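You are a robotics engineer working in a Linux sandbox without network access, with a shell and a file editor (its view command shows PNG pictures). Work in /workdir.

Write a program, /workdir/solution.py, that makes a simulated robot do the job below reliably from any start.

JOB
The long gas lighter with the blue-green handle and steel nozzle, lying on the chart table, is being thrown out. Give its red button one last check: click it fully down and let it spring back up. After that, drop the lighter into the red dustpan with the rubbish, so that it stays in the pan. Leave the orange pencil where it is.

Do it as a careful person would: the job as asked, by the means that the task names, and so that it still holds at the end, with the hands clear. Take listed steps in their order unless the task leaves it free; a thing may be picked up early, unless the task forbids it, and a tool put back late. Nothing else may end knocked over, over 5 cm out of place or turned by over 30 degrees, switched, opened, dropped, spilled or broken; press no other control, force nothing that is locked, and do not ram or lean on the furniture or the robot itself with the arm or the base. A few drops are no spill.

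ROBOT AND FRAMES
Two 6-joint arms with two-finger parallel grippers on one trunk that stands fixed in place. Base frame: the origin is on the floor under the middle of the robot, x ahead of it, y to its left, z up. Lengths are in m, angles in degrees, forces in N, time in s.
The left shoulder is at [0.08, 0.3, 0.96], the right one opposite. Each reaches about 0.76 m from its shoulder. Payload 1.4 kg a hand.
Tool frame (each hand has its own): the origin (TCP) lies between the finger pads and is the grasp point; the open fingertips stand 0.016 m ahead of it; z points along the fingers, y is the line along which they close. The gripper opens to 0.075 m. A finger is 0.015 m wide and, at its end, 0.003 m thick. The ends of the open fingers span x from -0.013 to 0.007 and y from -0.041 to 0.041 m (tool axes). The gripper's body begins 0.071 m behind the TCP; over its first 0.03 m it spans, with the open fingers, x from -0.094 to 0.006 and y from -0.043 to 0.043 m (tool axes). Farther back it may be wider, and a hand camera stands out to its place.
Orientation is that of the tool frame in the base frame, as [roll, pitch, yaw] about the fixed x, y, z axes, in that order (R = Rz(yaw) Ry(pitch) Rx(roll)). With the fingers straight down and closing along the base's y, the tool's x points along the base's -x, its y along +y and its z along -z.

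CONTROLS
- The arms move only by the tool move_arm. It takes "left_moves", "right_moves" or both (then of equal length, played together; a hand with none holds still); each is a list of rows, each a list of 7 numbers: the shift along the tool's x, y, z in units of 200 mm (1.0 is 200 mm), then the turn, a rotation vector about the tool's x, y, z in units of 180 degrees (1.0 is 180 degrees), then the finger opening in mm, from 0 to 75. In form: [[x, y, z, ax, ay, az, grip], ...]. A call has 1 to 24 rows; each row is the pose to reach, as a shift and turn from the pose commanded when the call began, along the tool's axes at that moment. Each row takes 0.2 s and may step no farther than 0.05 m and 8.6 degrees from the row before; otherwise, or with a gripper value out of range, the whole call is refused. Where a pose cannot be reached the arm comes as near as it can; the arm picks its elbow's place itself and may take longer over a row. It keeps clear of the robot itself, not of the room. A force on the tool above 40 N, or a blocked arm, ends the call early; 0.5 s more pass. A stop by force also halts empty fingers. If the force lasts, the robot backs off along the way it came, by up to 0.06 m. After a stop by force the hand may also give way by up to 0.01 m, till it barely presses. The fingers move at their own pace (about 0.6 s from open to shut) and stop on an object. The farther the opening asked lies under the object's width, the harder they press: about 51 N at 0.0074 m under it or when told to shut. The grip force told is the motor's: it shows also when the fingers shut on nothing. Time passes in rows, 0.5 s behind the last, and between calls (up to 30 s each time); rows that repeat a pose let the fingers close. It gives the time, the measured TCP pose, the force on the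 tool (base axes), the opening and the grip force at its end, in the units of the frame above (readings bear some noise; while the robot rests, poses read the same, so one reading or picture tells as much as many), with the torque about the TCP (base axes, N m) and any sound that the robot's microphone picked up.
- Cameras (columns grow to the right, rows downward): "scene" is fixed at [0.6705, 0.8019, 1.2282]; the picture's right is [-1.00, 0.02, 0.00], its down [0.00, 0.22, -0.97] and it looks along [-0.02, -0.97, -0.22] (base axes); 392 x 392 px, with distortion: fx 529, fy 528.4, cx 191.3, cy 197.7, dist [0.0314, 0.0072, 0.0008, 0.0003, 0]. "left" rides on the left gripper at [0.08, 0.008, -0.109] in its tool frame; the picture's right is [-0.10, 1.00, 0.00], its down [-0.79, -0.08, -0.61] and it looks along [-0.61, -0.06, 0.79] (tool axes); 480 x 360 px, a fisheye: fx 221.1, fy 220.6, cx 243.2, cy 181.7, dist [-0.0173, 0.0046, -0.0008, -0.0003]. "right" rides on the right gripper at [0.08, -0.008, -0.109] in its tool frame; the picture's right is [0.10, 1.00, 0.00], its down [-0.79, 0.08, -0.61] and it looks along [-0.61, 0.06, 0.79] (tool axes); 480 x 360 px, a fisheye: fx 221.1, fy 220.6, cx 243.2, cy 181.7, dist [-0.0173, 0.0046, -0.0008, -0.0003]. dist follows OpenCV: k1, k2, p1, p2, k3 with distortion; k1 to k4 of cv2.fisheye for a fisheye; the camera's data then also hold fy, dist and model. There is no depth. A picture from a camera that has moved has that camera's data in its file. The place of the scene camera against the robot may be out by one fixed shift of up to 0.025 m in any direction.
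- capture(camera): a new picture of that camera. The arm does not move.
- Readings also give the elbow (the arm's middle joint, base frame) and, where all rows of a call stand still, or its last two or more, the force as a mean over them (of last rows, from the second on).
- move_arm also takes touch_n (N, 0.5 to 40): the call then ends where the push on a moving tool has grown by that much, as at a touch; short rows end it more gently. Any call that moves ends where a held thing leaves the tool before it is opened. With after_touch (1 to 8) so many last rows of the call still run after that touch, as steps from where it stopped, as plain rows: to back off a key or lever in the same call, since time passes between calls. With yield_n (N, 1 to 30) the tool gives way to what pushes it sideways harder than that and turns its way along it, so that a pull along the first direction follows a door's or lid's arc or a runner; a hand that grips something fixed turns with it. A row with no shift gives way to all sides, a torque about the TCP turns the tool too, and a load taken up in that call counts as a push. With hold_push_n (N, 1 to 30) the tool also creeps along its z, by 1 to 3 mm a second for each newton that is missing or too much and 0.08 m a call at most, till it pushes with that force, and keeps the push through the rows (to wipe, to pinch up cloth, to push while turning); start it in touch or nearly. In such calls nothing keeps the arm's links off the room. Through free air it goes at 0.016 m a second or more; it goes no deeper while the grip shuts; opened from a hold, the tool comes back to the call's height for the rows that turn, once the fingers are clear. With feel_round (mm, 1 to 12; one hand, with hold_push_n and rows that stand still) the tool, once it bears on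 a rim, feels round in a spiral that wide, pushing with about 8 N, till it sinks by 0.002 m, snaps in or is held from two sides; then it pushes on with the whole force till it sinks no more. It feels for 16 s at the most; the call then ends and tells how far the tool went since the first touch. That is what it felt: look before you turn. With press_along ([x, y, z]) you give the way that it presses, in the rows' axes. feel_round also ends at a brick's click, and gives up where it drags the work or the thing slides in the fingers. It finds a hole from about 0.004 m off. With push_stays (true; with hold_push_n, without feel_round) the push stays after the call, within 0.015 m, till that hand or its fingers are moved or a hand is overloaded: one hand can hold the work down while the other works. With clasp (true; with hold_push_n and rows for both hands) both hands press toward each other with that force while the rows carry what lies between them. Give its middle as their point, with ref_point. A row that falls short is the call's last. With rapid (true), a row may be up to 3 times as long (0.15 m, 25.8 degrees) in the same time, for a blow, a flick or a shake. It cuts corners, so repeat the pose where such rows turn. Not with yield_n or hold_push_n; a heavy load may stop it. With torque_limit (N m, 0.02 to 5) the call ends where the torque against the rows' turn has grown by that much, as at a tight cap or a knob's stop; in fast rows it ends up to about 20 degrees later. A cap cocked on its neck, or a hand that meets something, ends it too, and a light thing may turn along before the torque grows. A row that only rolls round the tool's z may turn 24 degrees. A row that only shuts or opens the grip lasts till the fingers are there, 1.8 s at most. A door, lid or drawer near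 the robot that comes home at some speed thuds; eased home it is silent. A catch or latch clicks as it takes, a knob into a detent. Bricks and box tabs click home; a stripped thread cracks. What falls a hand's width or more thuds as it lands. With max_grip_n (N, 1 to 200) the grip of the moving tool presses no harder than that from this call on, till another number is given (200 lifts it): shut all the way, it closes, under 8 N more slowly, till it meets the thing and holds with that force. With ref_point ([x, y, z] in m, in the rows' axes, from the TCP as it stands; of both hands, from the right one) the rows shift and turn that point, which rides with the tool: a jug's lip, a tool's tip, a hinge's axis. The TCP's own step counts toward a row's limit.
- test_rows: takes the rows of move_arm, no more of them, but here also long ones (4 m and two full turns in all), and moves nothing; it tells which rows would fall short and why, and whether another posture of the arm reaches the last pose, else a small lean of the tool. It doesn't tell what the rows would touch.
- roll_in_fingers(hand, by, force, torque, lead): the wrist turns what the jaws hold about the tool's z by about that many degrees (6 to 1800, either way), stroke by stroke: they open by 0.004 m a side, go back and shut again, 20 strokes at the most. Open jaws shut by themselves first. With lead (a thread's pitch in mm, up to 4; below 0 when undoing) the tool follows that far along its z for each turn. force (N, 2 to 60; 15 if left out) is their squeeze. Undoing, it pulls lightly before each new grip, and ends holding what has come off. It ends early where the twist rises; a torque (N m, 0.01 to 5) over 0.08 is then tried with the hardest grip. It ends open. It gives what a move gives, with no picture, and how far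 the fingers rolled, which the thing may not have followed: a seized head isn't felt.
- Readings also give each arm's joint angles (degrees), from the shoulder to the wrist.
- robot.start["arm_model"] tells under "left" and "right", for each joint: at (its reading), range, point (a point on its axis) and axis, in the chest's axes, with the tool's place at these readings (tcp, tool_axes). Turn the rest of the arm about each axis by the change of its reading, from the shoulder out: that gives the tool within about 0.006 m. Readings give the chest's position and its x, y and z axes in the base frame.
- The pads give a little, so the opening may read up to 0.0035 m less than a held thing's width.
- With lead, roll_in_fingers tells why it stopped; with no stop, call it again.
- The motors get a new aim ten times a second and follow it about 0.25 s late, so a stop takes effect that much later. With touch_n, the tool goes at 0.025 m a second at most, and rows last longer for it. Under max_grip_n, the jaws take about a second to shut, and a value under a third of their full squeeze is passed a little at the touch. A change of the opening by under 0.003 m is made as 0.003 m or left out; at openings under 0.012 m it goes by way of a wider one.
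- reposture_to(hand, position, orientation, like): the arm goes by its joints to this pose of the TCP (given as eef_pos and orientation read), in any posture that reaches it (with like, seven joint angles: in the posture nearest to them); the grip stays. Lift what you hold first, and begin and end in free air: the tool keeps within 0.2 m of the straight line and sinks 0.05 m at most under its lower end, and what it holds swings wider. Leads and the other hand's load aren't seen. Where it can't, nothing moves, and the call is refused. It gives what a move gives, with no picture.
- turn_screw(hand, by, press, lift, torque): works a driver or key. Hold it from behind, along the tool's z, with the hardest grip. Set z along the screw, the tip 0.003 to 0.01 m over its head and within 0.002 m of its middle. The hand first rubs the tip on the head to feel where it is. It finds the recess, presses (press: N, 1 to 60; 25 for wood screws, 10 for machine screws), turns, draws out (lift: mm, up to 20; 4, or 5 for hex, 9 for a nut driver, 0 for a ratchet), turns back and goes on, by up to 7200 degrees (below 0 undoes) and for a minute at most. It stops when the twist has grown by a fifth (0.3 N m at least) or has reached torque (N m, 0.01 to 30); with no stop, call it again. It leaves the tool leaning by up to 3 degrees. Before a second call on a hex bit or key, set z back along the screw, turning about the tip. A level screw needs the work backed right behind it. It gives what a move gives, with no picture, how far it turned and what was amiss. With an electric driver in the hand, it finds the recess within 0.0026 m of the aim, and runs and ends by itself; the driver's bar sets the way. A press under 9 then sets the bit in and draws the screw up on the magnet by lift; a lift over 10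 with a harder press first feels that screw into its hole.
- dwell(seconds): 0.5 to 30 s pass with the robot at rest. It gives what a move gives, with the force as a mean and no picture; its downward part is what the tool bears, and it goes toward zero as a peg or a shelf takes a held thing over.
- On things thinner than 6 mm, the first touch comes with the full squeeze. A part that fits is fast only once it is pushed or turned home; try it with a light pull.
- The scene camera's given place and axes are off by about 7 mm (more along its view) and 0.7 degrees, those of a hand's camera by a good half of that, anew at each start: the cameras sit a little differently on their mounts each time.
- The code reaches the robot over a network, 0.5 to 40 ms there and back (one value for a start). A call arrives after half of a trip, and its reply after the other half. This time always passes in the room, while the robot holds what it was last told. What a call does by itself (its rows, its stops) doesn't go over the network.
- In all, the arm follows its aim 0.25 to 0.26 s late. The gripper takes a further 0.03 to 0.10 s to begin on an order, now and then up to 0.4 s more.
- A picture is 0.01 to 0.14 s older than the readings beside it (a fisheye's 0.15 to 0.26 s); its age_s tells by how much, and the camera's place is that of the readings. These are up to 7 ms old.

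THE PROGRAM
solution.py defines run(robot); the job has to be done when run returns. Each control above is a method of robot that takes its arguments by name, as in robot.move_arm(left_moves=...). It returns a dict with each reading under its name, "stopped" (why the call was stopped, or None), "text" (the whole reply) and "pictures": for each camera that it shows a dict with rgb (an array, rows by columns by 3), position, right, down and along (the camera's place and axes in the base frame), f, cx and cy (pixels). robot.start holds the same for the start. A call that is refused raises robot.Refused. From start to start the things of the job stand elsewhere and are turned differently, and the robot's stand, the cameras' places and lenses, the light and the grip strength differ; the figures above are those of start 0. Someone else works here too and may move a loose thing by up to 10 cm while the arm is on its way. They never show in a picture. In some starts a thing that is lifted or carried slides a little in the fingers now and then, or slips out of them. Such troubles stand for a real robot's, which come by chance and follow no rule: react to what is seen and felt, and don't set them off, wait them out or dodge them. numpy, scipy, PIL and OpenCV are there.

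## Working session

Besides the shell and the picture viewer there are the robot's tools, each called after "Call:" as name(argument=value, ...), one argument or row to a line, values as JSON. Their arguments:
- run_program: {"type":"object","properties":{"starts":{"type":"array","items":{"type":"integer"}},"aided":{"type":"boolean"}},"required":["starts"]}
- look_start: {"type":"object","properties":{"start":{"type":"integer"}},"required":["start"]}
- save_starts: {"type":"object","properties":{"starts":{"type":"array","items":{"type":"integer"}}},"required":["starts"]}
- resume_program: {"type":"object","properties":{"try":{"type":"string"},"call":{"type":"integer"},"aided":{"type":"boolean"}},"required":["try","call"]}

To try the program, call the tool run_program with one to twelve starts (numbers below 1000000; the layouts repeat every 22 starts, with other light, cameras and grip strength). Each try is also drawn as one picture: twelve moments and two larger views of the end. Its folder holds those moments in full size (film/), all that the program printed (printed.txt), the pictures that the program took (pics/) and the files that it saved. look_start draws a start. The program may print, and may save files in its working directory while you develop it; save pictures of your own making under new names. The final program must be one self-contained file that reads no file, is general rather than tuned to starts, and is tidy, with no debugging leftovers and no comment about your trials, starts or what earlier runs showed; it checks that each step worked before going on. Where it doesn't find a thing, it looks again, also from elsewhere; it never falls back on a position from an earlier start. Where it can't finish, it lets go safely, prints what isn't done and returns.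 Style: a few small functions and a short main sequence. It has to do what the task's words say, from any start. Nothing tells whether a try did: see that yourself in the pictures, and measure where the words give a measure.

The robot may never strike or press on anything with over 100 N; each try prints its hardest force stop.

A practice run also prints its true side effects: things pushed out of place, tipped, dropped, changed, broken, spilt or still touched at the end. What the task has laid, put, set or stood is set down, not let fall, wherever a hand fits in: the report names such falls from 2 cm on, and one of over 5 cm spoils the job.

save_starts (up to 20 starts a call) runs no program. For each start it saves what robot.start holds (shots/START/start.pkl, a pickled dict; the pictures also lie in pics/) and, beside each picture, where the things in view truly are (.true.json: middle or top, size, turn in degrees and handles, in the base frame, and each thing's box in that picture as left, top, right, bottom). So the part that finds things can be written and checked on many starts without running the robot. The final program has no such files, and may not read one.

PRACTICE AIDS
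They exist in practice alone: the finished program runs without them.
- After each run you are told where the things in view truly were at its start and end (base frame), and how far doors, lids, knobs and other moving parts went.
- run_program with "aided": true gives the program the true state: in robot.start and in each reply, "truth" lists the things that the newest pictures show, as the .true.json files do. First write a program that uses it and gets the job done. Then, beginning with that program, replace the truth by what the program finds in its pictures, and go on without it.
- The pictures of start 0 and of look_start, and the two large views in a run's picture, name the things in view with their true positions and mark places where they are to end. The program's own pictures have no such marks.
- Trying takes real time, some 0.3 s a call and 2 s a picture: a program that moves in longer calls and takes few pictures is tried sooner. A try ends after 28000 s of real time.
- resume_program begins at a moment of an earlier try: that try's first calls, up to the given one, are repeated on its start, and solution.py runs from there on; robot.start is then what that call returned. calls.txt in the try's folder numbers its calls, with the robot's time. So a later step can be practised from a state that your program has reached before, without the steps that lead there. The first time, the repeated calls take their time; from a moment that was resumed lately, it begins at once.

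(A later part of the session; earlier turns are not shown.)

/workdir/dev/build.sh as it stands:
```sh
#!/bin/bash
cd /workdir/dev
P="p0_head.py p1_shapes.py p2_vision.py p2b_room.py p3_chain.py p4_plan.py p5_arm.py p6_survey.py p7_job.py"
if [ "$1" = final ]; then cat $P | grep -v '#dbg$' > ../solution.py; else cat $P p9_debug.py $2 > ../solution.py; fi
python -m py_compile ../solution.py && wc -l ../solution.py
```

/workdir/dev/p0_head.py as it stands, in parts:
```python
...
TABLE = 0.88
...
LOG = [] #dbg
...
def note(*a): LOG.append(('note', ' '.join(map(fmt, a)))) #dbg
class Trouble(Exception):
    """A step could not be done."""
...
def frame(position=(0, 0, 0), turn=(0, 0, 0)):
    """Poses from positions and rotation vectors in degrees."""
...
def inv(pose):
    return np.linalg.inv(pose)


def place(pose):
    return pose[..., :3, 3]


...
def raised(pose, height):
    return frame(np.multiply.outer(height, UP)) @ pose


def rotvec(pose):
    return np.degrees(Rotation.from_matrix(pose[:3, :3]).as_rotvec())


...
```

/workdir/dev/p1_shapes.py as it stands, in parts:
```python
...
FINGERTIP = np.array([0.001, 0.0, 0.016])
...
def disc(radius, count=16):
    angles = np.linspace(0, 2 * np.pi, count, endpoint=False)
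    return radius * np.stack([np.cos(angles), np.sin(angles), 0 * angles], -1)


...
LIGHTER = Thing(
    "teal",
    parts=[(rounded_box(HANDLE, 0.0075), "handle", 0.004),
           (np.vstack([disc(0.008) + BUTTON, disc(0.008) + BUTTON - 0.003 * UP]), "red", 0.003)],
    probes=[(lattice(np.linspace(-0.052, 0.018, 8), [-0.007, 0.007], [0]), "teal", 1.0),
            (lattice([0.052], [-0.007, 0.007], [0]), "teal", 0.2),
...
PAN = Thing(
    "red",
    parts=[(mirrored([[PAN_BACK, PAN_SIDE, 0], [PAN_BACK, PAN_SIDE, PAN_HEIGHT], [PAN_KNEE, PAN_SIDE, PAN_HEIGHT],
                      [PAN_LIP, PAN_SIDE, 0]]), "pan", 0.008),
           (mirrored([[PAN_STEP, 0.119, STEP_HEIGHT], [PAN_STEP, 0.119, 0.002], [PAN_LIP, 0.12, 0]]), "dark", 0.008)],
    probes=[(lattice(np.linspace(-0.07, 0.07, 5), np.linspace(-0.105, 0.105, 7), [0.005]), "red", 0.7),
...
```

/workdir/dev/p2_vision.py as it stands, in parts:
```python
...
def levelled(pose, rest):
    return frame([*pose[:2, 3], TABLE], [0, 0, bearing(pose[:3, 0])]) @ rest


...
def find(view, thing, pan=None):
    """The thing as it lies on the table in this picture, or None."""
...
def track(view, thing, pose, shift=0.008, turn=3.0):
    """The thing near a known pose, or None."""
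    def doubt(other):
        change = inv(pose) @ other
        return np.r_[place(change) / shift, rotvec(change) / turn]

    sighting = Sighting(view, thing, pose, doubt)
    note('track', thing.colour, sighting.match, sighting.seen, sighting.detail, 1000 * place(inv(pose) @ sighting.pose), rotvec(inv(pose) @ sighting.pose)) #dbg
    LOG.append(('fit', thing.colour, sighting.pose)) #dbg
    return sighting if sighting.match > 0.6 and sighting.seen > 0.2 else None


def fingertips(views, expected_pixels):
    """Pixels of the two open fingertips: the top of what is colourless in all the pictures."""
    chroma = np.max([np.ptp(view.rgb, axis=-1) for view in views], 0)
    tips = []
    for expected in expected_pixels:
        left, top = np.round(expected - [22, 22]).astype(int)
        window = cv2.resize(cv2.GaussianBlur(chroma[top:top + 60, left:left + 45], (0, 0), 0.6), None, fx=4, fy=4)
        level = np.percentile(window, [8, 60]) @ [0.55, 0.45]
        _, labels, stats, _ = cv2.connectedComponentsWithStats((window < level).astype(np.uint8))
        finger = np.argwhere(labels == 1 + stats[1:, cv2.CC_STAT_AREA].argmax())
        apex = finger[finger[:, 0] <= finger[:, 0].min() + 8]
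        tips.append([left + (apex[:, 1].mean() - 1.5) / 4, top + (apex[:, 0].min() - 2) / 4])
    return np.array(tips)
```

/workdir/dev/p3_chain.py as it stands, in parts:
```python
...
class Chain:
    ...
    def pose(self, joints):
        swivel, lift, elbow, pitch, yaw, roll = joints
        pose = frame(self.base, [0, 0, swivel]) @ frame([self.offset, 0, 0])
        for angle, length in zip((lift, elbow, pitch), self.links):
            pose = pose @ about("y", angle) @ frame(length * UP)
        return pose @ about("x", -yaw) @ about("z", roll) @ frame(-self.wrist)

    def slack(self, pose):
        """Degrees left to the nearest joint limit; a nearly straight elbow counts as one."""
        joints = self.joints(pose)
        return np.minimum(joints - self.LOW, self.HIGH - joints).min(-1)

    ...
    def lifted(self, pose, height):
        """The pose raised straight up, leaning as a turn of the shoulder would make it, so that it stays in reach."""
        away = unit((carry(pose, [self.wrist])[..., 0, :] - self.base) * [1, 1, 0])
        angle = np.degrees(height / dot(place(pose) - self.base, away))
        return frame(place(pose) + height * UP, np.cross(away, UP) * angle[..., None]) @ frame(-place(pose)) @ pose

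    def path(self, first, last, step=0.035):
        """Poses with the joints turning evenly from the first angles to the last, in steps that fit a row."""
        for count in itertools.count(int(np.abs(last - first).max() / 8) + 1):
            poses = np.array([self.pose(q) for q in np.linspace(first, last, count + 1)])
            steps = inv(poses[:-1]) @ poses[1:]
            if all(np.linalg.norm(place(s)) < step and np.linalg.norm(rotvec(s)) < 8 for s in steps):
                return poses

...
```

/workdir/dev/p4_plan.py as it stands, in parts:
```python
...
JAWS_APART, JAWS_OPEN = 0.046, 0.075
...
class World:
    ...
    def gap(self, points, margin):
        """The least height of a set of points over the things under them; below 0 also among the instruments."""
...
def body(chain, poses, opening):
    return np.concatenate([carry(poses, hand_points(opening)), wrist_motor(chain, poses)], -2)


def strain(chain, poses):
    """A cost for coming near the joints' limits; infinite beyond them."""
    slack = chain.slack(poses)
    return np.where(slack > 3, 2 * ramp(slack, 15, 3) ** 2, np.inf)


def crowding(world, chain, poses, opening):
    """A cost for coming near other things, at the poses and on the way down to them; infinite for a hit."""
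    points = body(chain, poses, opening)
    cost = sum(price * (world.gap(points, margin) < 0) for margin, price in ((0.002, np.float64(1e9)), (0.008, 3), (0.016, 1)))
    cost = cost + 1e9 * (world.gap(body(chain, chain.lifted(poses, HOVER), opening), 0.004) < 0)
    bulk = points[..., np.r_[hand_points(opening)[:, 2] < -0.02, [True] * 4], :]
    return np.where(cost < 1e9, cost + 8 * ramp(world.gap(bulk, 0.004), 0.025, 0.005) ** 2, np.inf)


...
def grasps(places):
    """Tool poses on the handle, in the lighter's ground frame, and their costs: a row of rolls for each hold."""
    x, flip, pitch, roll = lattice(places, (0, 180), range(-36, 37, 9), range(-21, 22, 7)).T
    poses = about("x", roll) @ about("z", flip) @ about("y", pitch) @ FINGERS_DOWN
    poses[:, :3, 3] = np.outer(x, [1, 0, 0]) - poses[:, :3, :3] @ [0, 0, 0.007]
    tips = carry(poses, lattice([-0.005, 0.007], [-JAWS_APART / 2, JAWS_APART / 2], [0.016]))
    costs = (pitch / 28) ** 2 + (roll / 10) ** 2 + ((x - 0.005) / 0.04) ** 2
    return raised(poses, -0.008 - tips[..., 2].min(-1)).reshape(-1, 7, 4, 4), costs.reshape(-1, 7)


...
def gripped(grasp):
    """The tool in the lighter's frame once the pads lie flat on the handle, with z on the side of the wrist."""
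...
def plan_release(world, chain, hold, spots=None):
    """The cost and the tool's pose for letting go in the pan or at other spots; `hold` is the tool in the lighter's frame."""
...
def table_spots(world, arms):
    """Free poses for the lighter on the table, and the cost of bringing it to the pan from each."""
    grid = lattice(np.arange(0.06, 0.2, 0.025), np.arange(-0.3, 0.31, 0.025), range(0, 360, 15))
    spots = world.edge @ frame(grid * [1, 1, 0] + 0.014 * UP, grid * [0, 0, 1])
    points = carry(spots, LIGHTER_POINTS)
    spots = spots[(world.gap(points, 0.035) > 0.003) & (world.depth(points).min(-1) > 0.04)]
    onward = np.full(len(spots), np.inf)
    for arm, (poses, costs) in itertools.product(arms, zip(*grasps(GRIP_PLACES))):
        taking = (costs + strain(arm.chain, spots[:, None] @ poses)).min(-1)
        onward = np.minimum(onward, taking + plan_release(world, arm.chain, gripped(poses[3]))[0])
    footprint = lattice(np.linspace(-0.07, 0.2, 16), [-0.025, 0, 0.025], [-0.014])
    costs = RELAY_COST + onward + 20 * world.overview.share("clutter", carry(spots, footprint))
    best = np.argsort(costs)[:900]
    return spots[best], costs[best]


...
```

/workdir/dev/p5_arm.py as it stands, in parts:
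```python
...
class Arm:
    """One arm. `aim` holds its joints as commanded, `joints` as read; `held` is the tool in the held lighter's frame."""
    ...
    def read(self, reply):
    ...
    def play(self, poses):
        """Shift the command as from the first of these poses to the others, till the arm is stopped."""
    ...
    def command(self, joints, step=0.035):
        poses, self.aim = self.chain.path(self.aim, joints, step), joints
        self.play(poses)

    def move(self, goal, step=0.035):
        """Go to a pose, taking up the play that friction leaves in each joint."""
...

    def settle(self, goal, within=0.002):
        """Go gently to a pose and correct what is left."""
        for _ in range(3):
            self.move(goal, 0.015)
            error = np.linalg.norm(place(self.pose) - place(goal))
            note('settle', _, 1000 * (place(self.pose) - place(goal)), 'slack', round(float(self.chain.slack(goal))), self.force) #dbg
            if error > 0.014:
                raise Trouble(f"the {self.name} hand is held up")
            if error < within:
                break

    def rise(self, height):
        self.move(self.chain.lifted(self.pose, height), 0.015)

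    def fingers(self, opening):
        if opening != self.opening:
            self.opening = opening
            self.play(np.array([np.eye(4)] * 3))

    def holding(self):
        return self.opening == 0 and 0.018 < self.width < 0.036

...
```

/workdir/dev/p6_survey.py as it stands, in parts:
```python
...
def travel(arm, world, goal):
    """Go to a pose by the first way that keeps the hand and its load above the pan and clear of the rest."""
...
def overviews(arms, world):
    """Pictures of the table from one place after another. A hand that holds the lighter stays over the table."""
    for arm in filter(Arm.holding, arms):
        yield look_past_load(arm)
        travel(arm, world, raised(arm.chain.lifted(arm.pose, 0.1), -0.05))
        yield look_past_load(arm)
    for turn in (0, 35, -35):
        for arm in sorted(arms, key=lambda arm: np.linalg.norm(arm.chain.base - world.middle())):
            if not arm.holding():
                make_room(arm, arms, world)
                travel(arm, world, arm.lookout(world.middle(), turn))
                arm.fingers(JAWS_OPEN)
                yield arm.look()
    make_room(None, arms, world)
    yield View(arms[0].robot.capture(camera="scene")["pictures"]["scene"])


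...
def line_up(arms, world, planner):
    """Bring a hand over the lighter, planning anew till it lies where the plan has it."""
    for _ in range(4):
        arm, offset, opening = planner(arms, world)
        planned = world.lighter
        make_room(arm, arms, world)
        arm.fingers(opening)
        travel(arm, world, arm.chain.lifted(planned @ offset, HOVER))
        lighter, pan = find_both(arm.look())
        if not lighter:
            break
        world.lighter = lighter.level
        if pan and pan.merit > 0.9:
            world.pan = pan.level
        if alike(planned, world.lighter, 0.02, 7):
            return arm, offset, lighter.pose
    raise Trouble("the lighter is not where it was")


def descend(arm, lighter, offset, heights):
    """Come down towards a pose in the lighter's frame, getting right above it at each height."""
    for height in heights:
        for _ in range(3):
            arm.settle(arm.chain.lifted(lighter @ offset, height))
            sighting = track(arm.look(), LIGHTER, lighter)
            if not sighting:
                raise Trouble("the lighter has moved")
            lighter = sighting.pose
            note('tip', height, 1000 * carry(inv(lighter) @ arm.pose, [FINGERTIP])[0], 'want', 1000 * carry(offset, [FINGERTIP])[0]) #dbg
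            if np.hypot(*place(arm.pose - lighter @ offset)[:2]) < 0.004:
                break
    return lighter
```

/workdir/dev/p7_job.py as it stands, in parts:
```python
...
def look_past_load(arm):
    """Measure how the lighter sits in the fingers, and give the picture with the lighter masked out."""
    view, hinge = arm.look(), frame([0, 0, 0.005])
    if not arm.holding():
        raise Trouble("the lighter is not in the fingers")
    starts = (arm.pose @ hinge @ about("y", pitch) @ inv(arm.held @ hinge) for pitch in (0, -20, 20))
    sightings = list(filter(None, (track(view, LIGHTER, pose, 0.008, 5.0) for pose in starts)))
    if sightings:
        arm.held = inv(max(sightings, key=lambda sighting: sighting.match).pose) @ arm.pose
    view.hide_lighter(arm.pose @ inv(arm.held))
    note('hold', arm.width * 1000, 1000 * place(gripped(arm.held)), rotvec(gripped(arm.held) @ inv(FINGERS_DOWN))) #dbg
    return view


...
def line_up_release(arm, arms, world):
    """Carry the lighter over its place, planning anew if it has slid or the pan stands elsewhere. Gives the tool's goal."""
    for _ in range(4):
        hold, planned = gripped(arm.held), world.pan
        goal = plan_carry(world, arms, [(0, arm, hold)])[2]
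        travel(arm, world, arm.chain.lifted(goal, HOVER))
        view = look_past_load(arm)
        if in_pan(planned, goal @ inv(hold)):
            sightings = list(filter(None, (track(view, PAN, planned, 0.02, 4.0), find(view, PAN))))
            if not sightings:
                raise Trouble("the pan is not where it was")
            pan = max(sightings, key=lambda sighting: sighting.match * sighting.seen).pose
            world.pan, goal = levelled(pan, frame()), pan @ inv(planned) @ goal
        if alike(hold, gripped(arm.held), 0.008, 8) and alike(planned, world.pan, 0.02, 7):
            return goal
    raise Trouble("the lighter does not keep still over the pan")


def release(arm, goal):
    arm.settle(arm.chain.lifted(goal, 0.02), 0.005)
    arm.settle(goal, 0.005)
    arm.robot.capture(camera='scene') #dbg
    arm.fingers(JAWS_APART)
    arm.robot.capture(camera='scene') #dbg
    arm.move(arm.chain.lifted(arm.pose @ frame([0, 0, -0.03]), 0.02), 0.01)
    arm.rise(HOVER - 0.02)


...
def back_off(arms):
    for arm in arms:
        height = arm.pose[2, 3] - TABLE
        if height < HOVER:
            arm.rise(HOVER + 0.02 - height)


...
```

```bash
cd /workdir/dev && python - <<'EOF'
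def sub(f,a,b):
    s=open(f).read(); assert s.count(a)==1,(f,a,s.count(a)); open(f,'w').write(s.replace(a,b))
sub('p2_vision.py','''    note('track', thing.colour,''','''    if thing is LIGHTER: note('track', thing.colour,''')
sub('p2_vision.py','''    LOG.append(('fit', thing.colour, sighting.pose)) #dbg
''','''    if thing is LIGHTER: LOG.append(('fit', thing.colour, sighting.pose)) #dbg
''')
sub('p2_vision.py','''def fingertips(''','''def track_any(view, thing, poses, shift, turn):
    """The best sighting of a thing near any of several poses, or None."""
    sightings = filter(None, (track(view, thing, pose, shift, turn) for pose in poses))
    return max(sightings, key=lambda sighting: (sighting.match - 0.5) * sighting.seen, default=None)


def fingertips(''')
sub('p4_plan.py','''    poses[:, :3, 3] = np.outer(x, [1, 0, 0]) - poses[:, :3, :3] @ [0, 0, 0.007]
''','''    poses[:, :3, 3] = np.outer(x, [1, 0, 0]) - poses[:, :3, 2] * [0.007, FINGERTIP[2], 0]
''')
sub('p4_plan.py','''costs = (pitch / 28) ** 2 + (roll / 10) ** 2 + ((x''','''costs = (pitch / 28) ** 2 + (roll / 14) ** 2 + (roll / 13) ** 4 + ((x''')
sub('p4_plan.py','''((0.002, np.float64(1e9)), (0.008, 3), (0.016, 1)))''','''((0.002, np.float64(1e9)), (0.008, 3), (0.016, 1), (0.028, 0.5)))''')
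sub('p4_plan.py','''        taking = (costs + strain(arm.chain, spots[:, None] @ poses)).min(-1)
        onward = np.minimum(onward, taking + plan_release(world, arm.chain, gripped(poses[3]))[0])
''','''        totals = costs + strain(arm.chain, spots[:, None] @ poses) + plan_release(world, arm.chain, gripped(poses[3]))[0]
        better = np.flatnonzero(totals.min(-1) < onward)
        hands = body(arm.chain, spots[better] @ poses[totals[better].argmin(-1)], JAWS_APART)
        onward[better] = np.minimum(onward[better], totals[better].min(-1) + 6 * (world.gap(hands, 0.03) < 0))
''')
s=open('p5_arm.py').read()
a=s.index('    def settle'); b=s.index('    def rise')
s=s[:a]+'''    def settle(self, goal, within=0.002):
        """Go gently to a pose and correct what is left. False if something holds the hand up."""
        for _ in range(3):
            self.move(goal, 0.015)
            error = place(self.pose - goal)
            note('settle', _, 1000 * error, 'slack', round(float(self.chain.slack(goal))), self.force) #dbg
            if error[2] > 0.009 or np.linalg.norm(error * [1, 1, 0.6]) < within:
                break
        return error[2] <= 0.009

'''+s[b:]
s=s.replace('''        poses, self.aim = self.chain.path(self.aim, joints, step), joints
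        self.play(poses)
''','''        before = self.aim, self.joints #dbg
        poses, self.aim = self.chain.path(self.aim, joints, step), joints
        self.play(poses)
        LOG.append(('cmd', self.name, *before, joints, self.joints, self.force)) #dbg
''')
open('p5_arm.py','w').write(s)
sub('p6_survey.py','''    """Pictures of the table from one place after another. A hand that holds the lighter stays over the table."""
    for arm in filter(Arm.holding, arms):
        yield look_past_load(arm)
        travel(arm, world, raised(arm.chain.lifted(arm.pose, 0.1), -0.05))
        yield look_past_load(arm)
''','''    """Pictures of the table from one place after another. A hand that holds the lighter stays where it is."""
''')
sub('p6_survey.py','''        world.lighter = lighter.level
        if pan and pan.merit > 0.9:
            world.pan = pan.level
''','''        world.lighter, shift = lighter.level, place(lighter.level - planned)
        if pan and pan.merit > 0.9:
            world.pan = pan.level
        elif np.linalg.norm(shift) < 0.045:
            world.pan = frame(shift * [1, 1, 0]) @ world.pan  # so small a shift is the camera's, and holds for both
''')
sub('p6_survey.py','''            arm.settle(arm.chain.lifted(lighter @ offset, height))
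            sighting''','''            if not arm.settle(arm.chain.lifted(lighter @ offset, height)):
                raise Trouble("something is in the hand's way")
            sighting''')
sub('p6_survey.py',"[:2]) < 0.004:","[:2]) < 0.0028:")
sub('p7_job.py','''    sightings = list(filter(None, (track(view, LIGHTER, pose, 0.008, 5.0) for pose in starts)))
    if sightings:
        arm.held = inv(max(sightings, key=lambda sighting: sighting.match).pose) @ arm.pose
''','''    sighting = track_any(view, LIGHTER, starts, 0.008, 5.0)
    if sighting:
        arm.held = inv(sighting.pose) @ arm.pose
''')
sub('p7_job.py','''            sightings = list(filter(None, (track(view, PAN, planned, 0.02, 4.0), find(view, PAN))))
            if not sightings:
                raise Trouble("the pan is not where it was")
            pan = max(sightings, key=lambda sighting: sighting.match * sighting.seen).pose
            world.pan, goal = levelled(pan, frame()), pan @ inv(planned) @ goal
''','''            around = planned @ frame(np.vstack([disc(0, 1), disc(0.045, 6), disc(0.09, 12)]))
            pan = track_any(view, PAN, around, 0.02, 4.0)
            if not pan:
                raise Trouble("the pan is not where it was")
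            note('pan', pan.match, pan.seen, 1000 * place(inv(planned) @ pan.pose), rotvec(inv(planned) @ pan.pose)); LOG.append(('fit', 'red', pan.pose)) #dbg
            world.pan, goal = levelled(pan.pose, frame()), pan.pose @ inv(planned) @ goal
''')
sub('p7_job.py','''    arm.settle(arm.chain.lifted(goal, 0.02), 0.005)
''','''    if not arm.settle(arm.chain.lifted(goal, 0.025), 0.005):
        raise Trouble("something is in the lighter's way")
''')
sub('p7_job.py','''    for arm in arms:
        height = arm.pose[2, 3] - TABLE
''','''    for arm in arms:
        if arm.opening == 0 and not arm.holding():
            arm.fingers(JAWS_APART)
        height = arm.pose[2, 3] - TABLE
''')
EOF
./build.sh && python t7.py "[8,5,13,16]"
```

```text
1235 ../solution.py
 8 CARRY plan left True 21.68 0.98 spot/pitch/roll/rise (20.50 0.00 -10.00 2.00) tilts 18.00 20.51 x 37.16 26s -> [0.52 0.37 0.9 ] 90
     CARRY plan left True 13.33 0.45 spot/pitch/roll/rise (11.40 -10.00 40.00 15.00) tilts 18.00 48.41 x 2.84 65s -> [ 0.52 -0.13  0.91] -90
     CARRY plan right False 6.32 1.06 spot/pitch/roll/rise (1.50 -10.00 60.00 23.00) tilts 11.38 62.67 x 33.90 72s
 5 CARRY plan left True 13.17 1.43 spot/pitch/roll/rise (11.70 0.00 0.00 0.00) tilts 27.00 27.00 x 8.18 46s -> [0.41 0.4  0.89] 105
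     CARRY plan left False 6.74 1.65 spot/pitch/roll/rise (0.80 -20.00 0.00 19.00) tilts 36.00 56.00 x 0.89 79s
13 CARRY plan right False 10.20 4.72 spot/pitch/roll/rise (2.00 10.00 40.00 29.00) tilts 38.28 59.45 x 39.11 17s
16 CARRY plan left True 11.86 2.22 spot/pitch/roll/rise (9.60 0.00 0.00 0.00) tilts 36.00 36.00 x 39.11 21s -> [0.52 0.03 0.89] 90
     CARRY plan right False 5.73 2.73 spot/pitch/roll/rise (2.10 0.00 0.00 0.00) tilts 27.83 27.00 x -33.18 24s
```

Call:
run_program(
  starts=[7,9,10,12,13,14,15,16],
  aided=true,
)

```text
start 7: the program ran to its end; ended at 91 s after 72 calls; force stops 0; side effects: none; picture: runs/010_start7/film.png
truly, at the start (base frame, m): lighter button middle [0.405, -0.006, 0.909], slid to -0.0 (shut 0.0, open 0.003); long gas lighter middle [0.397, -0.037, 0.892], turned -105.0 degrees; dustpan middle [0.649, -0.102, 0.912], turned -90.0 degrees; pilot book door latch middle [0.355, -0.258, 0.84], turned to 0.0 degrees (shut 0.0, open 90.0); portable radio middle [0.6, -0.4, 1.015], turned -90.0 degrees; harbour chart middle [0.55, 0.54, 0.88], its own corners [[0.389, 0.742, 0.88], [0.411, 0.322, 0.88], [0.711, 0.338, 0.881], [0.689, 0.758, 0.88]], 100% lying open; top chart drawer middle [0.528, 0.53, 0.743], slid to 0.0 (shut 0.0, open 0.336); top navigation drawer middle [0.531, 0.01, 0.724], slid to 0.0 (shut 0.0, open 0.336); chart pencil middle [0.692, 0.18, 0.884], turned -90.0 degrees; pilot book door middle [0.371, -0.339, 0.476], turned to 0.0 degrees (shut 0.0, open 105.0); fourth chart drawer middle [0.528, 0.53, 0.597], slid to -0.0 (shut 0.0, open 0.336)
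truly, at the end (base frame, m): lighter button middle [0.682, -0.167, 0.913], slid to -0.0 (shut 0.0, open 0.003); long gas lighter middle [0.657, -0.188, 0.896], turned -140.0 degrees; dustpan middle [0.649, -0.102, 0.912], turned -90.0 degrees; pilot book door latch middle [0.355, -0.258, 0.84], turned to 0.0 degrees (shut 0.0, open 90.0); harbour chart middle [0.55, 0.54, 0.88], its own corners [[0.389, 0.742, 0.88], [0.411, 0.322, 0.88], [0.711, 0.338, 0.881], [0.689, 0.758, 0.88]], 100% lying open; portable radio middle [0.6, -0.4, 1.015], turned -90.0 degrees; plotter clear button middle [0.743, -0.01, 1.15], slid to -0.0 (shut 0.0, open 0.003); echo sounder switch middle [0.735, -0.285, 1.199], turned to -24.0 degrees (shut -24.0, open 24.0); anchor watch knob middle [0.739, -0.118, 1.28], turned to 0.0 degrees (shut 0.0, open 150.0); plotter mark button middle [0.743, 0.065, 1.15], slid to -0.0 (shut 0.0, open 0.003)
truly, parts that move: lighter button slides from 0 (shut) to 3 (open) mm: -0 at the start, -0 to 3 on the way, -0 at the end; pilot book door latch turns from 0 (shut) to 90 (open) degrees: 0 at the start, 0 to 0 on the way, 0 at the end; top chart drawer slides from 0 (shut) to 336 (open) mm: 0 at the start, 0 to 0 on the way, 0 at the end; top navigation drawer slides from 0 (shut) to 336 (open) mm: 0 at the start, 0 to 0 on the way, 0 at the end; pilot book door turns from 0 (shut) to 105 (open) degrees: 0 at the start, 0 to 0 on the way, 0 at the end; fourth chart drawer slides from 0 (shut) to 336 (open) mm: -0 at the start, -0 to -0 on the way, -0 at the end; plotter power button slides from 0 (shut) to 3 (open) mm: -0 at the start, -0 to -0 on the way, -0 at the end; plotter mark button slides from 0 (shut) to 3 (open) mm: -0 at the start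, -0 to -0 on the way, -0 at the end
cpu 12

start 9: the program ran to its end; ended at 130 s after 89 calls; force stops 0; side effects: none; picture: runs/010_start9/film.png
truly, at the start (base frame, m): lighter button middle [0.504, 0.138, 0.909], slid to -0.0 (shut 0.0, open 0.003); long gas lighter middle [0.499, 0.17, 0.892], turned 99.0 degrees; dustpan middle [0.699, -0.187, 0.912], turned -173.0 degrees; pilot book door latch middle [0.405, -0.258, 0.84], turned to 0.0 degrees (shut 0.0, open 90.0); portable radio middle [0.65, -0.4, 1.015], turned -90.0 degrees; harbour chart middle [0.6, 0.54, 0.88], its own corners [[0.439, 0.742, 0.88], [0.461, 0.322, 0.88], [0.761, 0.338, 0.881], [0.739, 0.758, 0.88]], 100% lying open; top chart drawer middle [0.578, 0.53, 0.743], slid to 0.0 (shut 0.0, open 0.336); chart pencil middle [0.65, 0.115, 0.884], turned -90.0 degrees; pilot book door middle [0.421, -0.339, 0.476], turned to 0.0 degrees (shut 0.0, open 105.0); top navigation drawer middle [0.581, 0.01, 0.724], slid to 0.0 (shut 0.0, open 0.336)
truly, at the end (base frame, m): lighter button middle [0.651, -0.189, 0.913], slid to -0.0 (shut 0.0, open 0.003); long gas lighter middle [0.634, -0.217, 0.896], turned -121.0 degrees; dustpan middle [0.699, -0.187, 0.912], turned -173.0 degrees; pilot book door latch middle [0.405, -0.258, 0.84], turned to 0.0 degrees (shut 0.0, open 90.0); portable radio middle [0.65, -0.4, 1.015], turned -90.0 degrees; harbour chart middle [0.6, 0.54, 0.88], its own corners [[0.439, 0.742, 0.88], [0.461, 0.322, 0.88], [0.761, 0.338, 0.881], [0.739, 0.758, 0.88]], 100% lying open; echo sounder switch middle [0.785, -0.285, 1.199], turned to -24.0 degrees (shut -24.0, open 24.0); plotter clear button middle [0.793, -0.01,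 1.15], slid to -0.0 (shut 0.0, open 0.003); chart pencil middle [0.65, 0.115, 0.884], turned -90.0 degrees; anchor watch knob middle [0.789, -0.118, 1.28], turned to 0.0 degrees (shut 0.0, open 150.0)
truly, parts that move: lighter button slides from 0 (shut) to 3 (open) mm: -0 at the start, -0 to 3 on the way, -0 at the end; pilot book door latch turns from 0 (shut) to 90 (open) degrees: 0 at the start, 0 to 0 on the way, 0 at the end; top chart drawer slides from 0 (shut) to 336 (open) mm: 0 at the start, 0 to 0 on the way, 0 at the end; pilot book door turns from 0 (shut) to 105 (open) degrees: 0 at the start, 0 to 0 on the way, 0 at the end; top navigation drawer slides from 0 (shut) to 336 (open) mm: 0 at the start, 0 to 0 on the way, 0 at the end; plotter mark button slides from 0 (shut) to 3 (open) mm: -0 at the start, -0 to -0 on the way, -0 at the end; echo sounder switch turns from -24 (shut) to 24 (open) degrees: -24 at the start, -24 to -24 on the way, -24 at the end; plotter clear button slides from 0 (shut) to 3 (open) mm: -0 at the start, -0 to -0 on the way, -0 at the end
cpu 23

start 10: the program ran to its end; ended at 170 s after 121 calls; force stops 0; side effects: none; picture: runs/010_start10/film.png
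truly, at the start (base frame, m): lighter button middle [0.602, 0.284, 0.909], slid to -0.0 (shut 0.0, open 0.003); long gas lighter middle [0.575, 0.267, 0.892], turned -148.0 degrees; dustpan middle [0.644, -0.04, 0.912], turned 90.0 degrees; pilot book door latch middle [0.405, -0.158, 0.84], turned to 0.0 degrees (shut 0.0, open 90.0); portable radio middle [0.65, -0.3, 1.015], turned -90.0 degrees; top navigation drawer middle [0.581, 0.11, 0.724], slid to 0.0 (shut 0.0, open 0.336); pilot book door middle [0.421, -0.239, 0.476], turned to 0.0 degrees (shut 0.0, open 105.0); harbour chart middle [0.6, 0.64, 0.88], its own corners [[0.439, 0.842, 0.88], [0.461, 0.422, 0.88], [0.761, 0.438, 0.881], [0.739, 0.858, 0.88]], 100% lying open; top chart drawer middle [0.578, 0.63, 0.743], slid to 0.0 (shut 0.0, open 0.336)
truly, at the end (base frame, m): lighter button middle [0.66, -0.004, 0.898], slid to -0.0 (shut 0.0, open 0.003); long gas lighter middle [0.646, 0.03, 0.898], turned 140.0 degrees; dustpan middle [0.644, -0.04, 0.912], turned 90.0 degrees; pilot book door latch middle [0.405, -0.158, 0.84], turned to 0.0 degrees (shut 0.0, open 90.0); portable radio middle [0.65, -0.3, 1.015], turned -90.0 degrees; plotter mark button middle [0.793, 0.165, 1.15], slid to -0.0 (shut 0.0, open 0.003); plotter power button middle [0.793, 0.24, 1.15], slid to -0.0 (shut 0.0, open 0.003); plotter clear button middle [0.793, 0.09, 1.15], slid to -0.0 (shut 0.0, open 0.003); top navigation drawer middle [0.581, 0.11, 0.724], slid to 0.0 (shut 0.0, open 0.336)
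truly, parts that move: lighter button slides from 0 (shut) to 3 (open) mm: -0 at the start, -0 to 3 on the way, -0 at the end; pilot book door latch turns from 0 (shut) to 90 (open) degrees: 0 at the start, 0 to 0 on the way, 0 at the end; top navigation drawer slides from 0 (shut) to 336 (open) mm: 0 at the start, 0 to 0 on the way, 0 at the end; pilot book door turns from 0 (shut) to 105 (open) degrees: 0 at the start, 0 to 0 on the way, 0 at the end; top chart drawer slides from 0 (shut) to 336 (open) mm: 0 at the start, 0 to 0 on the way, 0 at the end; plotter power button slides from 0 (shut) to 3 (open) mm: -0 at the start, -0 to -0 on the way, -0 at the end; plotter mark button slides from 0 (shut) to 3 (open) mm: -0 at the start, -0 to -0 on the way, -0 at the end; plotter clear button slides from 0 (shut) to 3 (open) mm: -0 at the start, -0 to -0 on the way, -0 at the end
cpu 35

start 12: the program ran to its end; ended at 112 s after 92 calls; force stops 0; side effects: none; picture: runs/010_start12/film.png
truly, at the start (base frame, m): lighter button middle [0.387, 0.075, 0.909], slid to -0.0 (shut 0.0, open 0.003); long gas lighter middle [0.387, 0.042, 0.892], turned -90.0 degrees; dustpan middle [0.56, -0.165, 0.912], turned -90.0 degrees; pilot book door latch middle [0.355, -0.258, 0.84], turned to 0.0 degrees (shut 0.0, open 90.0); chart pencil middle [0.567, 0.18, 0.884], turned -90.0 degrees; portable radio middle [0.6, -0.4, 1.015], turned -90.0 degrees; harbour chart middle [0.55, 0.54, 0.88], its own corners [[0.389, 0.742, 0.88], [0.411, 0.322, 0.88], [0.711, 0.338, 0.881], [0.689, 0.758, 0.88]], 100% lying open; top chart drawer middle [0.528, 0.53, 0.743], slid to 0.0 (shut 0.0, open 0.336); top navigation drawer middle [0.531, 0.01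, 0.724], slid to 0.0 (shut 0.0, open 0.336); pilot book door middle [0.371, -0.339, 0.476], turned to 0.0 degrees (shut 0.0, open 105.0); fourth chart drawer middle [0.528, 0.53, 0.597], slid to -0.0 (shut 0.0, open 0.336)
truly, at the end (base frame, m): lighter button middle [0.587, -0.226, 0.913], slid to -0.0 (shut 0.0, open 0.003); long gas lighter middle [0.562, -0.248, 0.896], turned -139.0 degrees; dustpan middle [0.56, -0.165, 0.912], turned -90.0 degrees; pilot book door latch middle [0.355, -0.258, 0.84], turned to 0.0 degrees (shut 0.0, open 90.0); harbour chart middle [0.55, 0.54, 0.88], its own corners [[0.389, 0.742, 0.88], [0.411, 0.322, 0.88], [0.711, 0.338, 0.881], [0.689, 0.758, 0.88]], 100% lying open; portable radio middle [0.6, -0.4, 1.015], turned -90.0 degrees; plotter clear button middle [0.743, -0.01, 1.15], slid to -0.0 (shut 0.0, open 0.003); chart pencil middle [0.567, 0.18, 0.884], turned -90.0 degrees; anchor watch knob middle [0.739, -0.118, 1.28], turned to 0.0 degrees (shut 0.0, open 150.0); echo sounder switch middle [0.735, -0.285, 1.199], turned to -24.0 degrees (shut -24.0, open 24.0); plotter mark button middle [0.743, 0.065, 1.15], slid to -0.0 (shut 0.0, open 0.003)
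truly, parts that move: lighter button slides from 0 (shut) to 3 (open) mm: -0 at the start, -0 to 3 on the way, -0 at the end; pilot book door latch turns from 0 (shut) to 90 (open) degrees: 0 at the start, 0 to 0 on the way, 0 at the end; top chart drawer slides from 0 (shut) to 336 (open) mm: 0 at the start, 0 to 0 on the way, 0 at the end; top navigation drawer slides from 0 (shut) to 336 (open) mm: 0 at the start, 0 to 0 on the way, 0 at the end; pilot book door turns from 0 (shut) to 105 (open) degrees: 0 at the start, 0 to 0 on the way, 0 at the end; fourth chart drawer slides from 0 (shut) to 336 (open) mm: -0 at the start, -0 to -0 on the way, -0 at the end; plotter power button slides from 0 (shut) to 3 (open) mm: -0 at the start, -0 to -0 on the way, -0 at the end; plotter mark button slides from 0 (shut) to 3 (open) mm: -0 at the start, -0 to -0 on the way, -0 at the end
cpu 17

start 13: the program ran to its end; ended at 108 s after 74 calls; force stops 0; side effects: none; picture: runs/010_start13/film.png
truly, at the start (base frame, m): lighter button middle [0.551, 0.032, 0.909], slid to -0.0 (shut 0.0, open 0.003); long gas lighter middle [0.556, 0.0, 0.892], turned -83.0 degrees; dustpan middle [0.726, -0.052, 0.912], turned -90.0 degrees; pilot book door latch middle [0.455, -0.208, 0.84], turned to 0.0 degrees (shut 0.0, open 90.0); portable radio middle [0.7, -0.35, 1.015], turned -90.0 degrees; top navigation drawer middle [0.631, 0.06, 0.724], slid to 0.0 (shut 0.0, open 0.336); chart pencil middle [0.769, 0.23, 0.884], turned -90.0 degrees; harbour chart middle [0.65, 0.59, 0.88], its own corners [[0.489, 0.792, 0.88], [0.511, 0.372, 0.88], [0.811, 0.388, 0.881], [0.789, 0.808, 0.88]], 100% lying open; top chart drawer middle [0.628, 0.58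, 0.743], slid to 0.0 (shut 0.0, open 0.336); pilot book door middle [0.471, -0.289, 0.476], turned to 0.0 degrees (shut 0.0, open 105.0)
truly, at the end (base frame, m): lighter button middle [0.745, -0.113, 0.913], slid to -0.0 (shut 0.0, open 0.003); long gas lighter middle [0.721, -0.135, 0.896], turned -137.0 degrees; dustpan middle [0.726, -0.052, 0.912], turned -90.0 degrees; pilot book door latch middle [0.455, -0.208, 0.84], turned to 0.0 degrees (shut 0.0, open 90.0); portable radio middle [0.7, -0.35, 1.015], turned -90.0 degrees
truly, parts that move: lighter button slides from 0 (shut) to 3 (open) mm: -0 at the start, -0 to 3 on the way, -0 at the end; pilot book door latch turns from 0 (shut) to 90 (open) degrees: 0 at the start, 0 to 0 on the way, 0 at the end; top navigation drawer slides from 0 (shut) to 336 (open) mm: 0 at the start, 0 to 0 on the way, 0 at the end; top chart drawer slides from 0 (shut) to 336 (open) mm: 0 at the start, 0 to 0 on the way, 0 at the end; pilot book door turns from 0 (shut) to 105 (open) degrees: 0 at the start, 0 to 0 on the way, 0 at the end; plotter clear button slides from 0 (shut) to 3 (open) mm: -0 at the start, -0 to -0 on the way, -0 at the end; plotter mark button slides from 0 (shut) to 3 (open) mm: -0 at the start, -0 to -0 on the way, -0 at the end; plotter power button slides from 0 (shut) to 3 (open) mm: -0 at the start, -0 to -0 on the way, -0 at the end
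cpu 22

start 14: the program ran to its end; ended at 84 s after 71 calls; force stops 0; side effects: none; picture: runs/010_start14/film.png
truly, at the start (base frame, m): lighter button middle [0.487, 0.125, 0.909], slid to -0.0 (shut 0.0, open 0.003); long gas lighter middle [0.487, 0.092, 0.892], turned -90.0 degrees; dustpan middle [0.647, -0.083, 0.912], turned -91.0 degrees; pilot book door latch middle [0.455, -0.208, 0.84], turned to 0.0 degrees (shut 0.0, open 90.0); chart pencil middle [0.667, 0.23, 0.884], turned -90.0 degrees; portable radio middle [0.7, -0.35, 1.015], turned -90.0 degrees; top navigation drawer middle [0.631, 0.06, 0.724], slid to 0.0 (shut 0.0, open 0.336); harbour chart middle [0.65, 0.59, 0.88], its own corners [[0.489, 0.792, 0.88], [0.511, 0.372, 0.88], [0.811, 0.388, 0.881], [0.789, 0.808, 0.88]], 100% lying open; top chart drawer middle [0.628, 0.58, 0.743], slid to 0.0 (shut 0.0, open 0.336); pilot book door middle [0.471, -0.289, 0.476], turned to 0.0 degrees (shut 0.0, open 105.0)
truly, at the end (base frame, m): lighter button middle [0.628, -0.153, 0.913], slid to -0.0 (shut 0.0, open 0.003); long gas lighter middle [0.652, -0.175, 0.896], turned -43.0 degrees; dustpan middle [0.647, -0.083, 0.912], turned -91.0 degrees; pilot book door latch middle [0.455, -0.208, 0.84], turned to 0.0 degrees (shut 0.0, open 90.0); chart pencil middle [0.667, 0.23, 0.884], turned -90.0 degrees; portable radio middle [0.7, -0.35, 1.015], turned -90.0 degrees
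truly, parts that move: lighter button slides from 0 (shut) to 3 (open) mm: -0 at the start, -0 to 3 on the way, -0 at the end; pilot book door latch turns from 0 (shut) to 90 (open) degrees: 0 at the start, 0 to 0 on the way, 0 at the end; top navigation drawer slides from 0 (shut) to 336 (open) mm: 0 at the start, 0 to 0 on the way, 0 at the end; top chart drawer slides from 0 (shut) to 336 (open) mm: 0 at the start, 0 to 0 on the way, 0 at the end; pilot book door turns from 0 (shut) to 105 (open) degrees: 0 at the start, 0 to 0 on the way, 0 at the end; plotter mark button slides from 0 (shut) to 3 (open) mm: -0 at the start, -0 to -0 on the way, -0 at the end; plotter clear button slides from 0 (shut) to 3 (open) mm: -0 at the start, -0 to -0 on the way, -0 at the end; third navigation drawer slides from 0 (shut) to 336 (open) mm: 0 at the start, 0 to 0 on the way, 0 at the end
cpu 12

start 15: the program ran to its end; ended at 89 s after 76 calls; force stops 0; side effects: none; picture: runs/010_start15/film.png
truly, at the start (base frame, m): lighter button middle [0.439, 0.23, 0.909], slid to -0.0 (shut 0.0, open 0.003); long gas lighter middle [0.419, 0.256, 0.892], turned 128.0 degrees; dustpan middle [0.617, -0.042, 0.912], turned 160.0 degrees; pilot book door latch middle [0.355, -0.158, 0.84], turned to 0.0 degrees (shut 0.0, open 90.0); portable radio middle [0.6, -0.3, 1.015], turned -90.0 degrees; top navigation drawer middle [0.531, 0.11, 0.724], slid to 0.0 (shut 0.0, open 0.336); pilot book door middle [0.371, -0.239, 0.476], turned to 0.0 degrees (shut 0.0, open 105.0); harbour chart middle [0.55, 0.64, 0.88], its own corners [[0.389, 0.842, 0.88], [0.411, 0.422, 0.88], [0.711, 0.438, 0.881], [0.689, 0.858, 0.88]], 100% lying open; top chart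 drawer middle [0.528, 0.63, 0.743], slid to 0.0 (shut 0.0, open 0.336); chart pencil middle [0.73, 0.28, 0.884], turned -90.0 degrees
truly, at the end (base frame, m): lighter button middle [0.571, -0.009, 0.913], slid to -0.0 (shut 0.0, open 0.003); long gas lighter middle [0.542, -0.024, 0.896], turned -153.0 degrees; dustpan middle [0.617, -0.042, 0.912], turned 160.0 degrees; portable radio middle [0.6, -0.3, 1.015], turned -90.0 degrees; plotter mark button middle [0.743, 0.165, 1.15], slid to -0.0 (shut 0.0, open 0.003); plotter clear button middle [0.743, 0.09, 1.15], slid to -0.0 (shut 0.0, open 0.003); pilot book door latch middle [0.355, -0.158, 0.84], turned to 0.0 degrees (shut 0.0, open 90.0); plotter power button middle [0.743, 0.24, 1.15], slid to -0.0 (shut 0.0, open 0.003); top navigation drawer middle [0.531, 0.11, 0.724], slid to 0.0 (shut 0.0, open 0.336); anchor watch knob middle [0.739, -0.018, 1.28], turned to 0.0 degrees (shut 0.0, open 150.0); chart pencil middle [0.73, 0.28, 0.884], turned -90.0 degrees
truly, parts that move: lighter button slides from 0 (shut) to 3 (open) mm: -0 at the start, -0 to 3 on the way, -0 at the end; pilot book door latch turns from 0 (shut) to 90 (open) degrees: 0 at the start, 0 to 0 on the way, 0 at the end; top navigation drawer slides from 0 (shut) to 336 (open) mm: 0 at the start, 0 to 0 on the way, 0 at the end; pilot book door turns from 0 (shut) to 105 (open) degrees: 0 at the start, 0 to 0 on the way, 0 at the end; top chart drawer slides from 0 (shut) to 336 (open) mm: 0 at the start, 0 to 0 on the way, 0 at the end; plotter power button slides from 0 (shut) to 3 (open) mm: -0 at the start, -0 to -0 on the way, -0 at the end; plotter mark button slides from 0 (shut) to 3 (open) mm: -0 at the start, -0 to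 -0 on the way, -0 at the end; plotter clear button slides from 0 (shut) to 3 (open) mm: -0 at the start, -0 to -0 on the way, -0 at the end
cpu 10

start 16: the program ran to its end; ended at 230 s after 81 calls; force stops 0; side effects: none; picture: runs/010_start16/film.png
truly, at the start (base frame, m): lighter button middle [0.627, 0.15, 0.909], slid to -0.0 (shut 0.0, open 0.003); long gas lighter middle [0.598, 0.166, 0.892], turned 152.0 degrees; dustpan middle [0.617, -0.152, 0.912], turned -30.0 degrees; pilot book door latch middle [0.455, -0.258, 0.84], turned to 0.0 degrees (shut 0.0, open 90.0); portable radio middle [0.7, -0.4, 1.015], turned -90.0 degrees; harbour chart middle [0.65, 0.54, 0.88], its own corners [[0.489, 0.742, 0.88], [0.511, 0.322, 0.88], [0.811, 0.338, 0.881], [0.789, 0.758, 0.88]], 100% lying open; top chart drawer middle [0.628, 0.53, 0.743], slid to 0.0 (shut 0.0, open 0.336); chart pencil middle [0.782, 0.18, 0.884], turned -90.0 degrees; top navigation drawer middle [0.631, 0.01, 0.724], slid to 0.0 (shut 0.0, open 0.336); pilot book door middle [0.471, -0.339, 0.476], turned to 0.0 degrees (shut 0.0, open 105.0); fourth chart drawer middle [0.628, 0.53, 0.597], slid to -0.0 (shut 0.0, open 0.336)
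truly, at the end (base frame, m): lighter button middle [0.644, 0.093, 0.909], slid to -0.0 (shut 0.0, open 0.003); long gas lighter middle [0.615, 0.108, 0.892], turned 152.0 degrees; dustpan middle [0.617, -0.152, 0.912], turned -30.0 degrees; pilot book door latch middle [0.455, -0.258, 0.84], turned to 0.0 degrees (shut 0.0, open 90.0); portable radio middle [0.7, -0.4, 1.015], turned -90.0 degrees; harbour chart middle [0.65, 0.54, 0.88], its own corners [[0.489, 0.742, 0.88], [0.511, 0.322, 0.88], [0.811, 0.338, 0.881], [0.789, 0.758, 0.88]], 100% lying open
truly, parts that move: lighter button slides from 0 (shut) to 3 (open) mm: -0 at the start, -0 to 3 on the way, -0 at the end; pilot book door latch turns from 0 (shut) to 90 (open) degrees: 0 at the start, 0 to 0 on the way, 0 at the end; top chart drawer slides from 0 (shut) to 336 (open) mm: 0 at the start, 0 to 0 on the way, 0 at the end; top navigation drawer slides from 0 (shut) to 336 (open) mm: 0 at the start, 0 to 0 on the way, 0 at the end; pilot book door turns from 0 (shut) to 105 (open) degrees: 0 at the start, 0 to 0 on the way, 0 at the end; fourth chart drawer slides from 0 (shut) to 336 (open) mm: -0 at the start, -0 to -0 on the way, -0 at the end; plotter power button slides from 0 (shut) to 3 (open) mm: -0 at the start, -0 to -0 on the way, -0 at the end; plotter mark button slides from 0 (shut) to 3 (open) mm: -0 at the start, -0 to -0 on the way, -0 at the end
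Not done: drop the lighter into the dustpan. Reason: no hand can bring the lighter to the pan.
cpu 156
```

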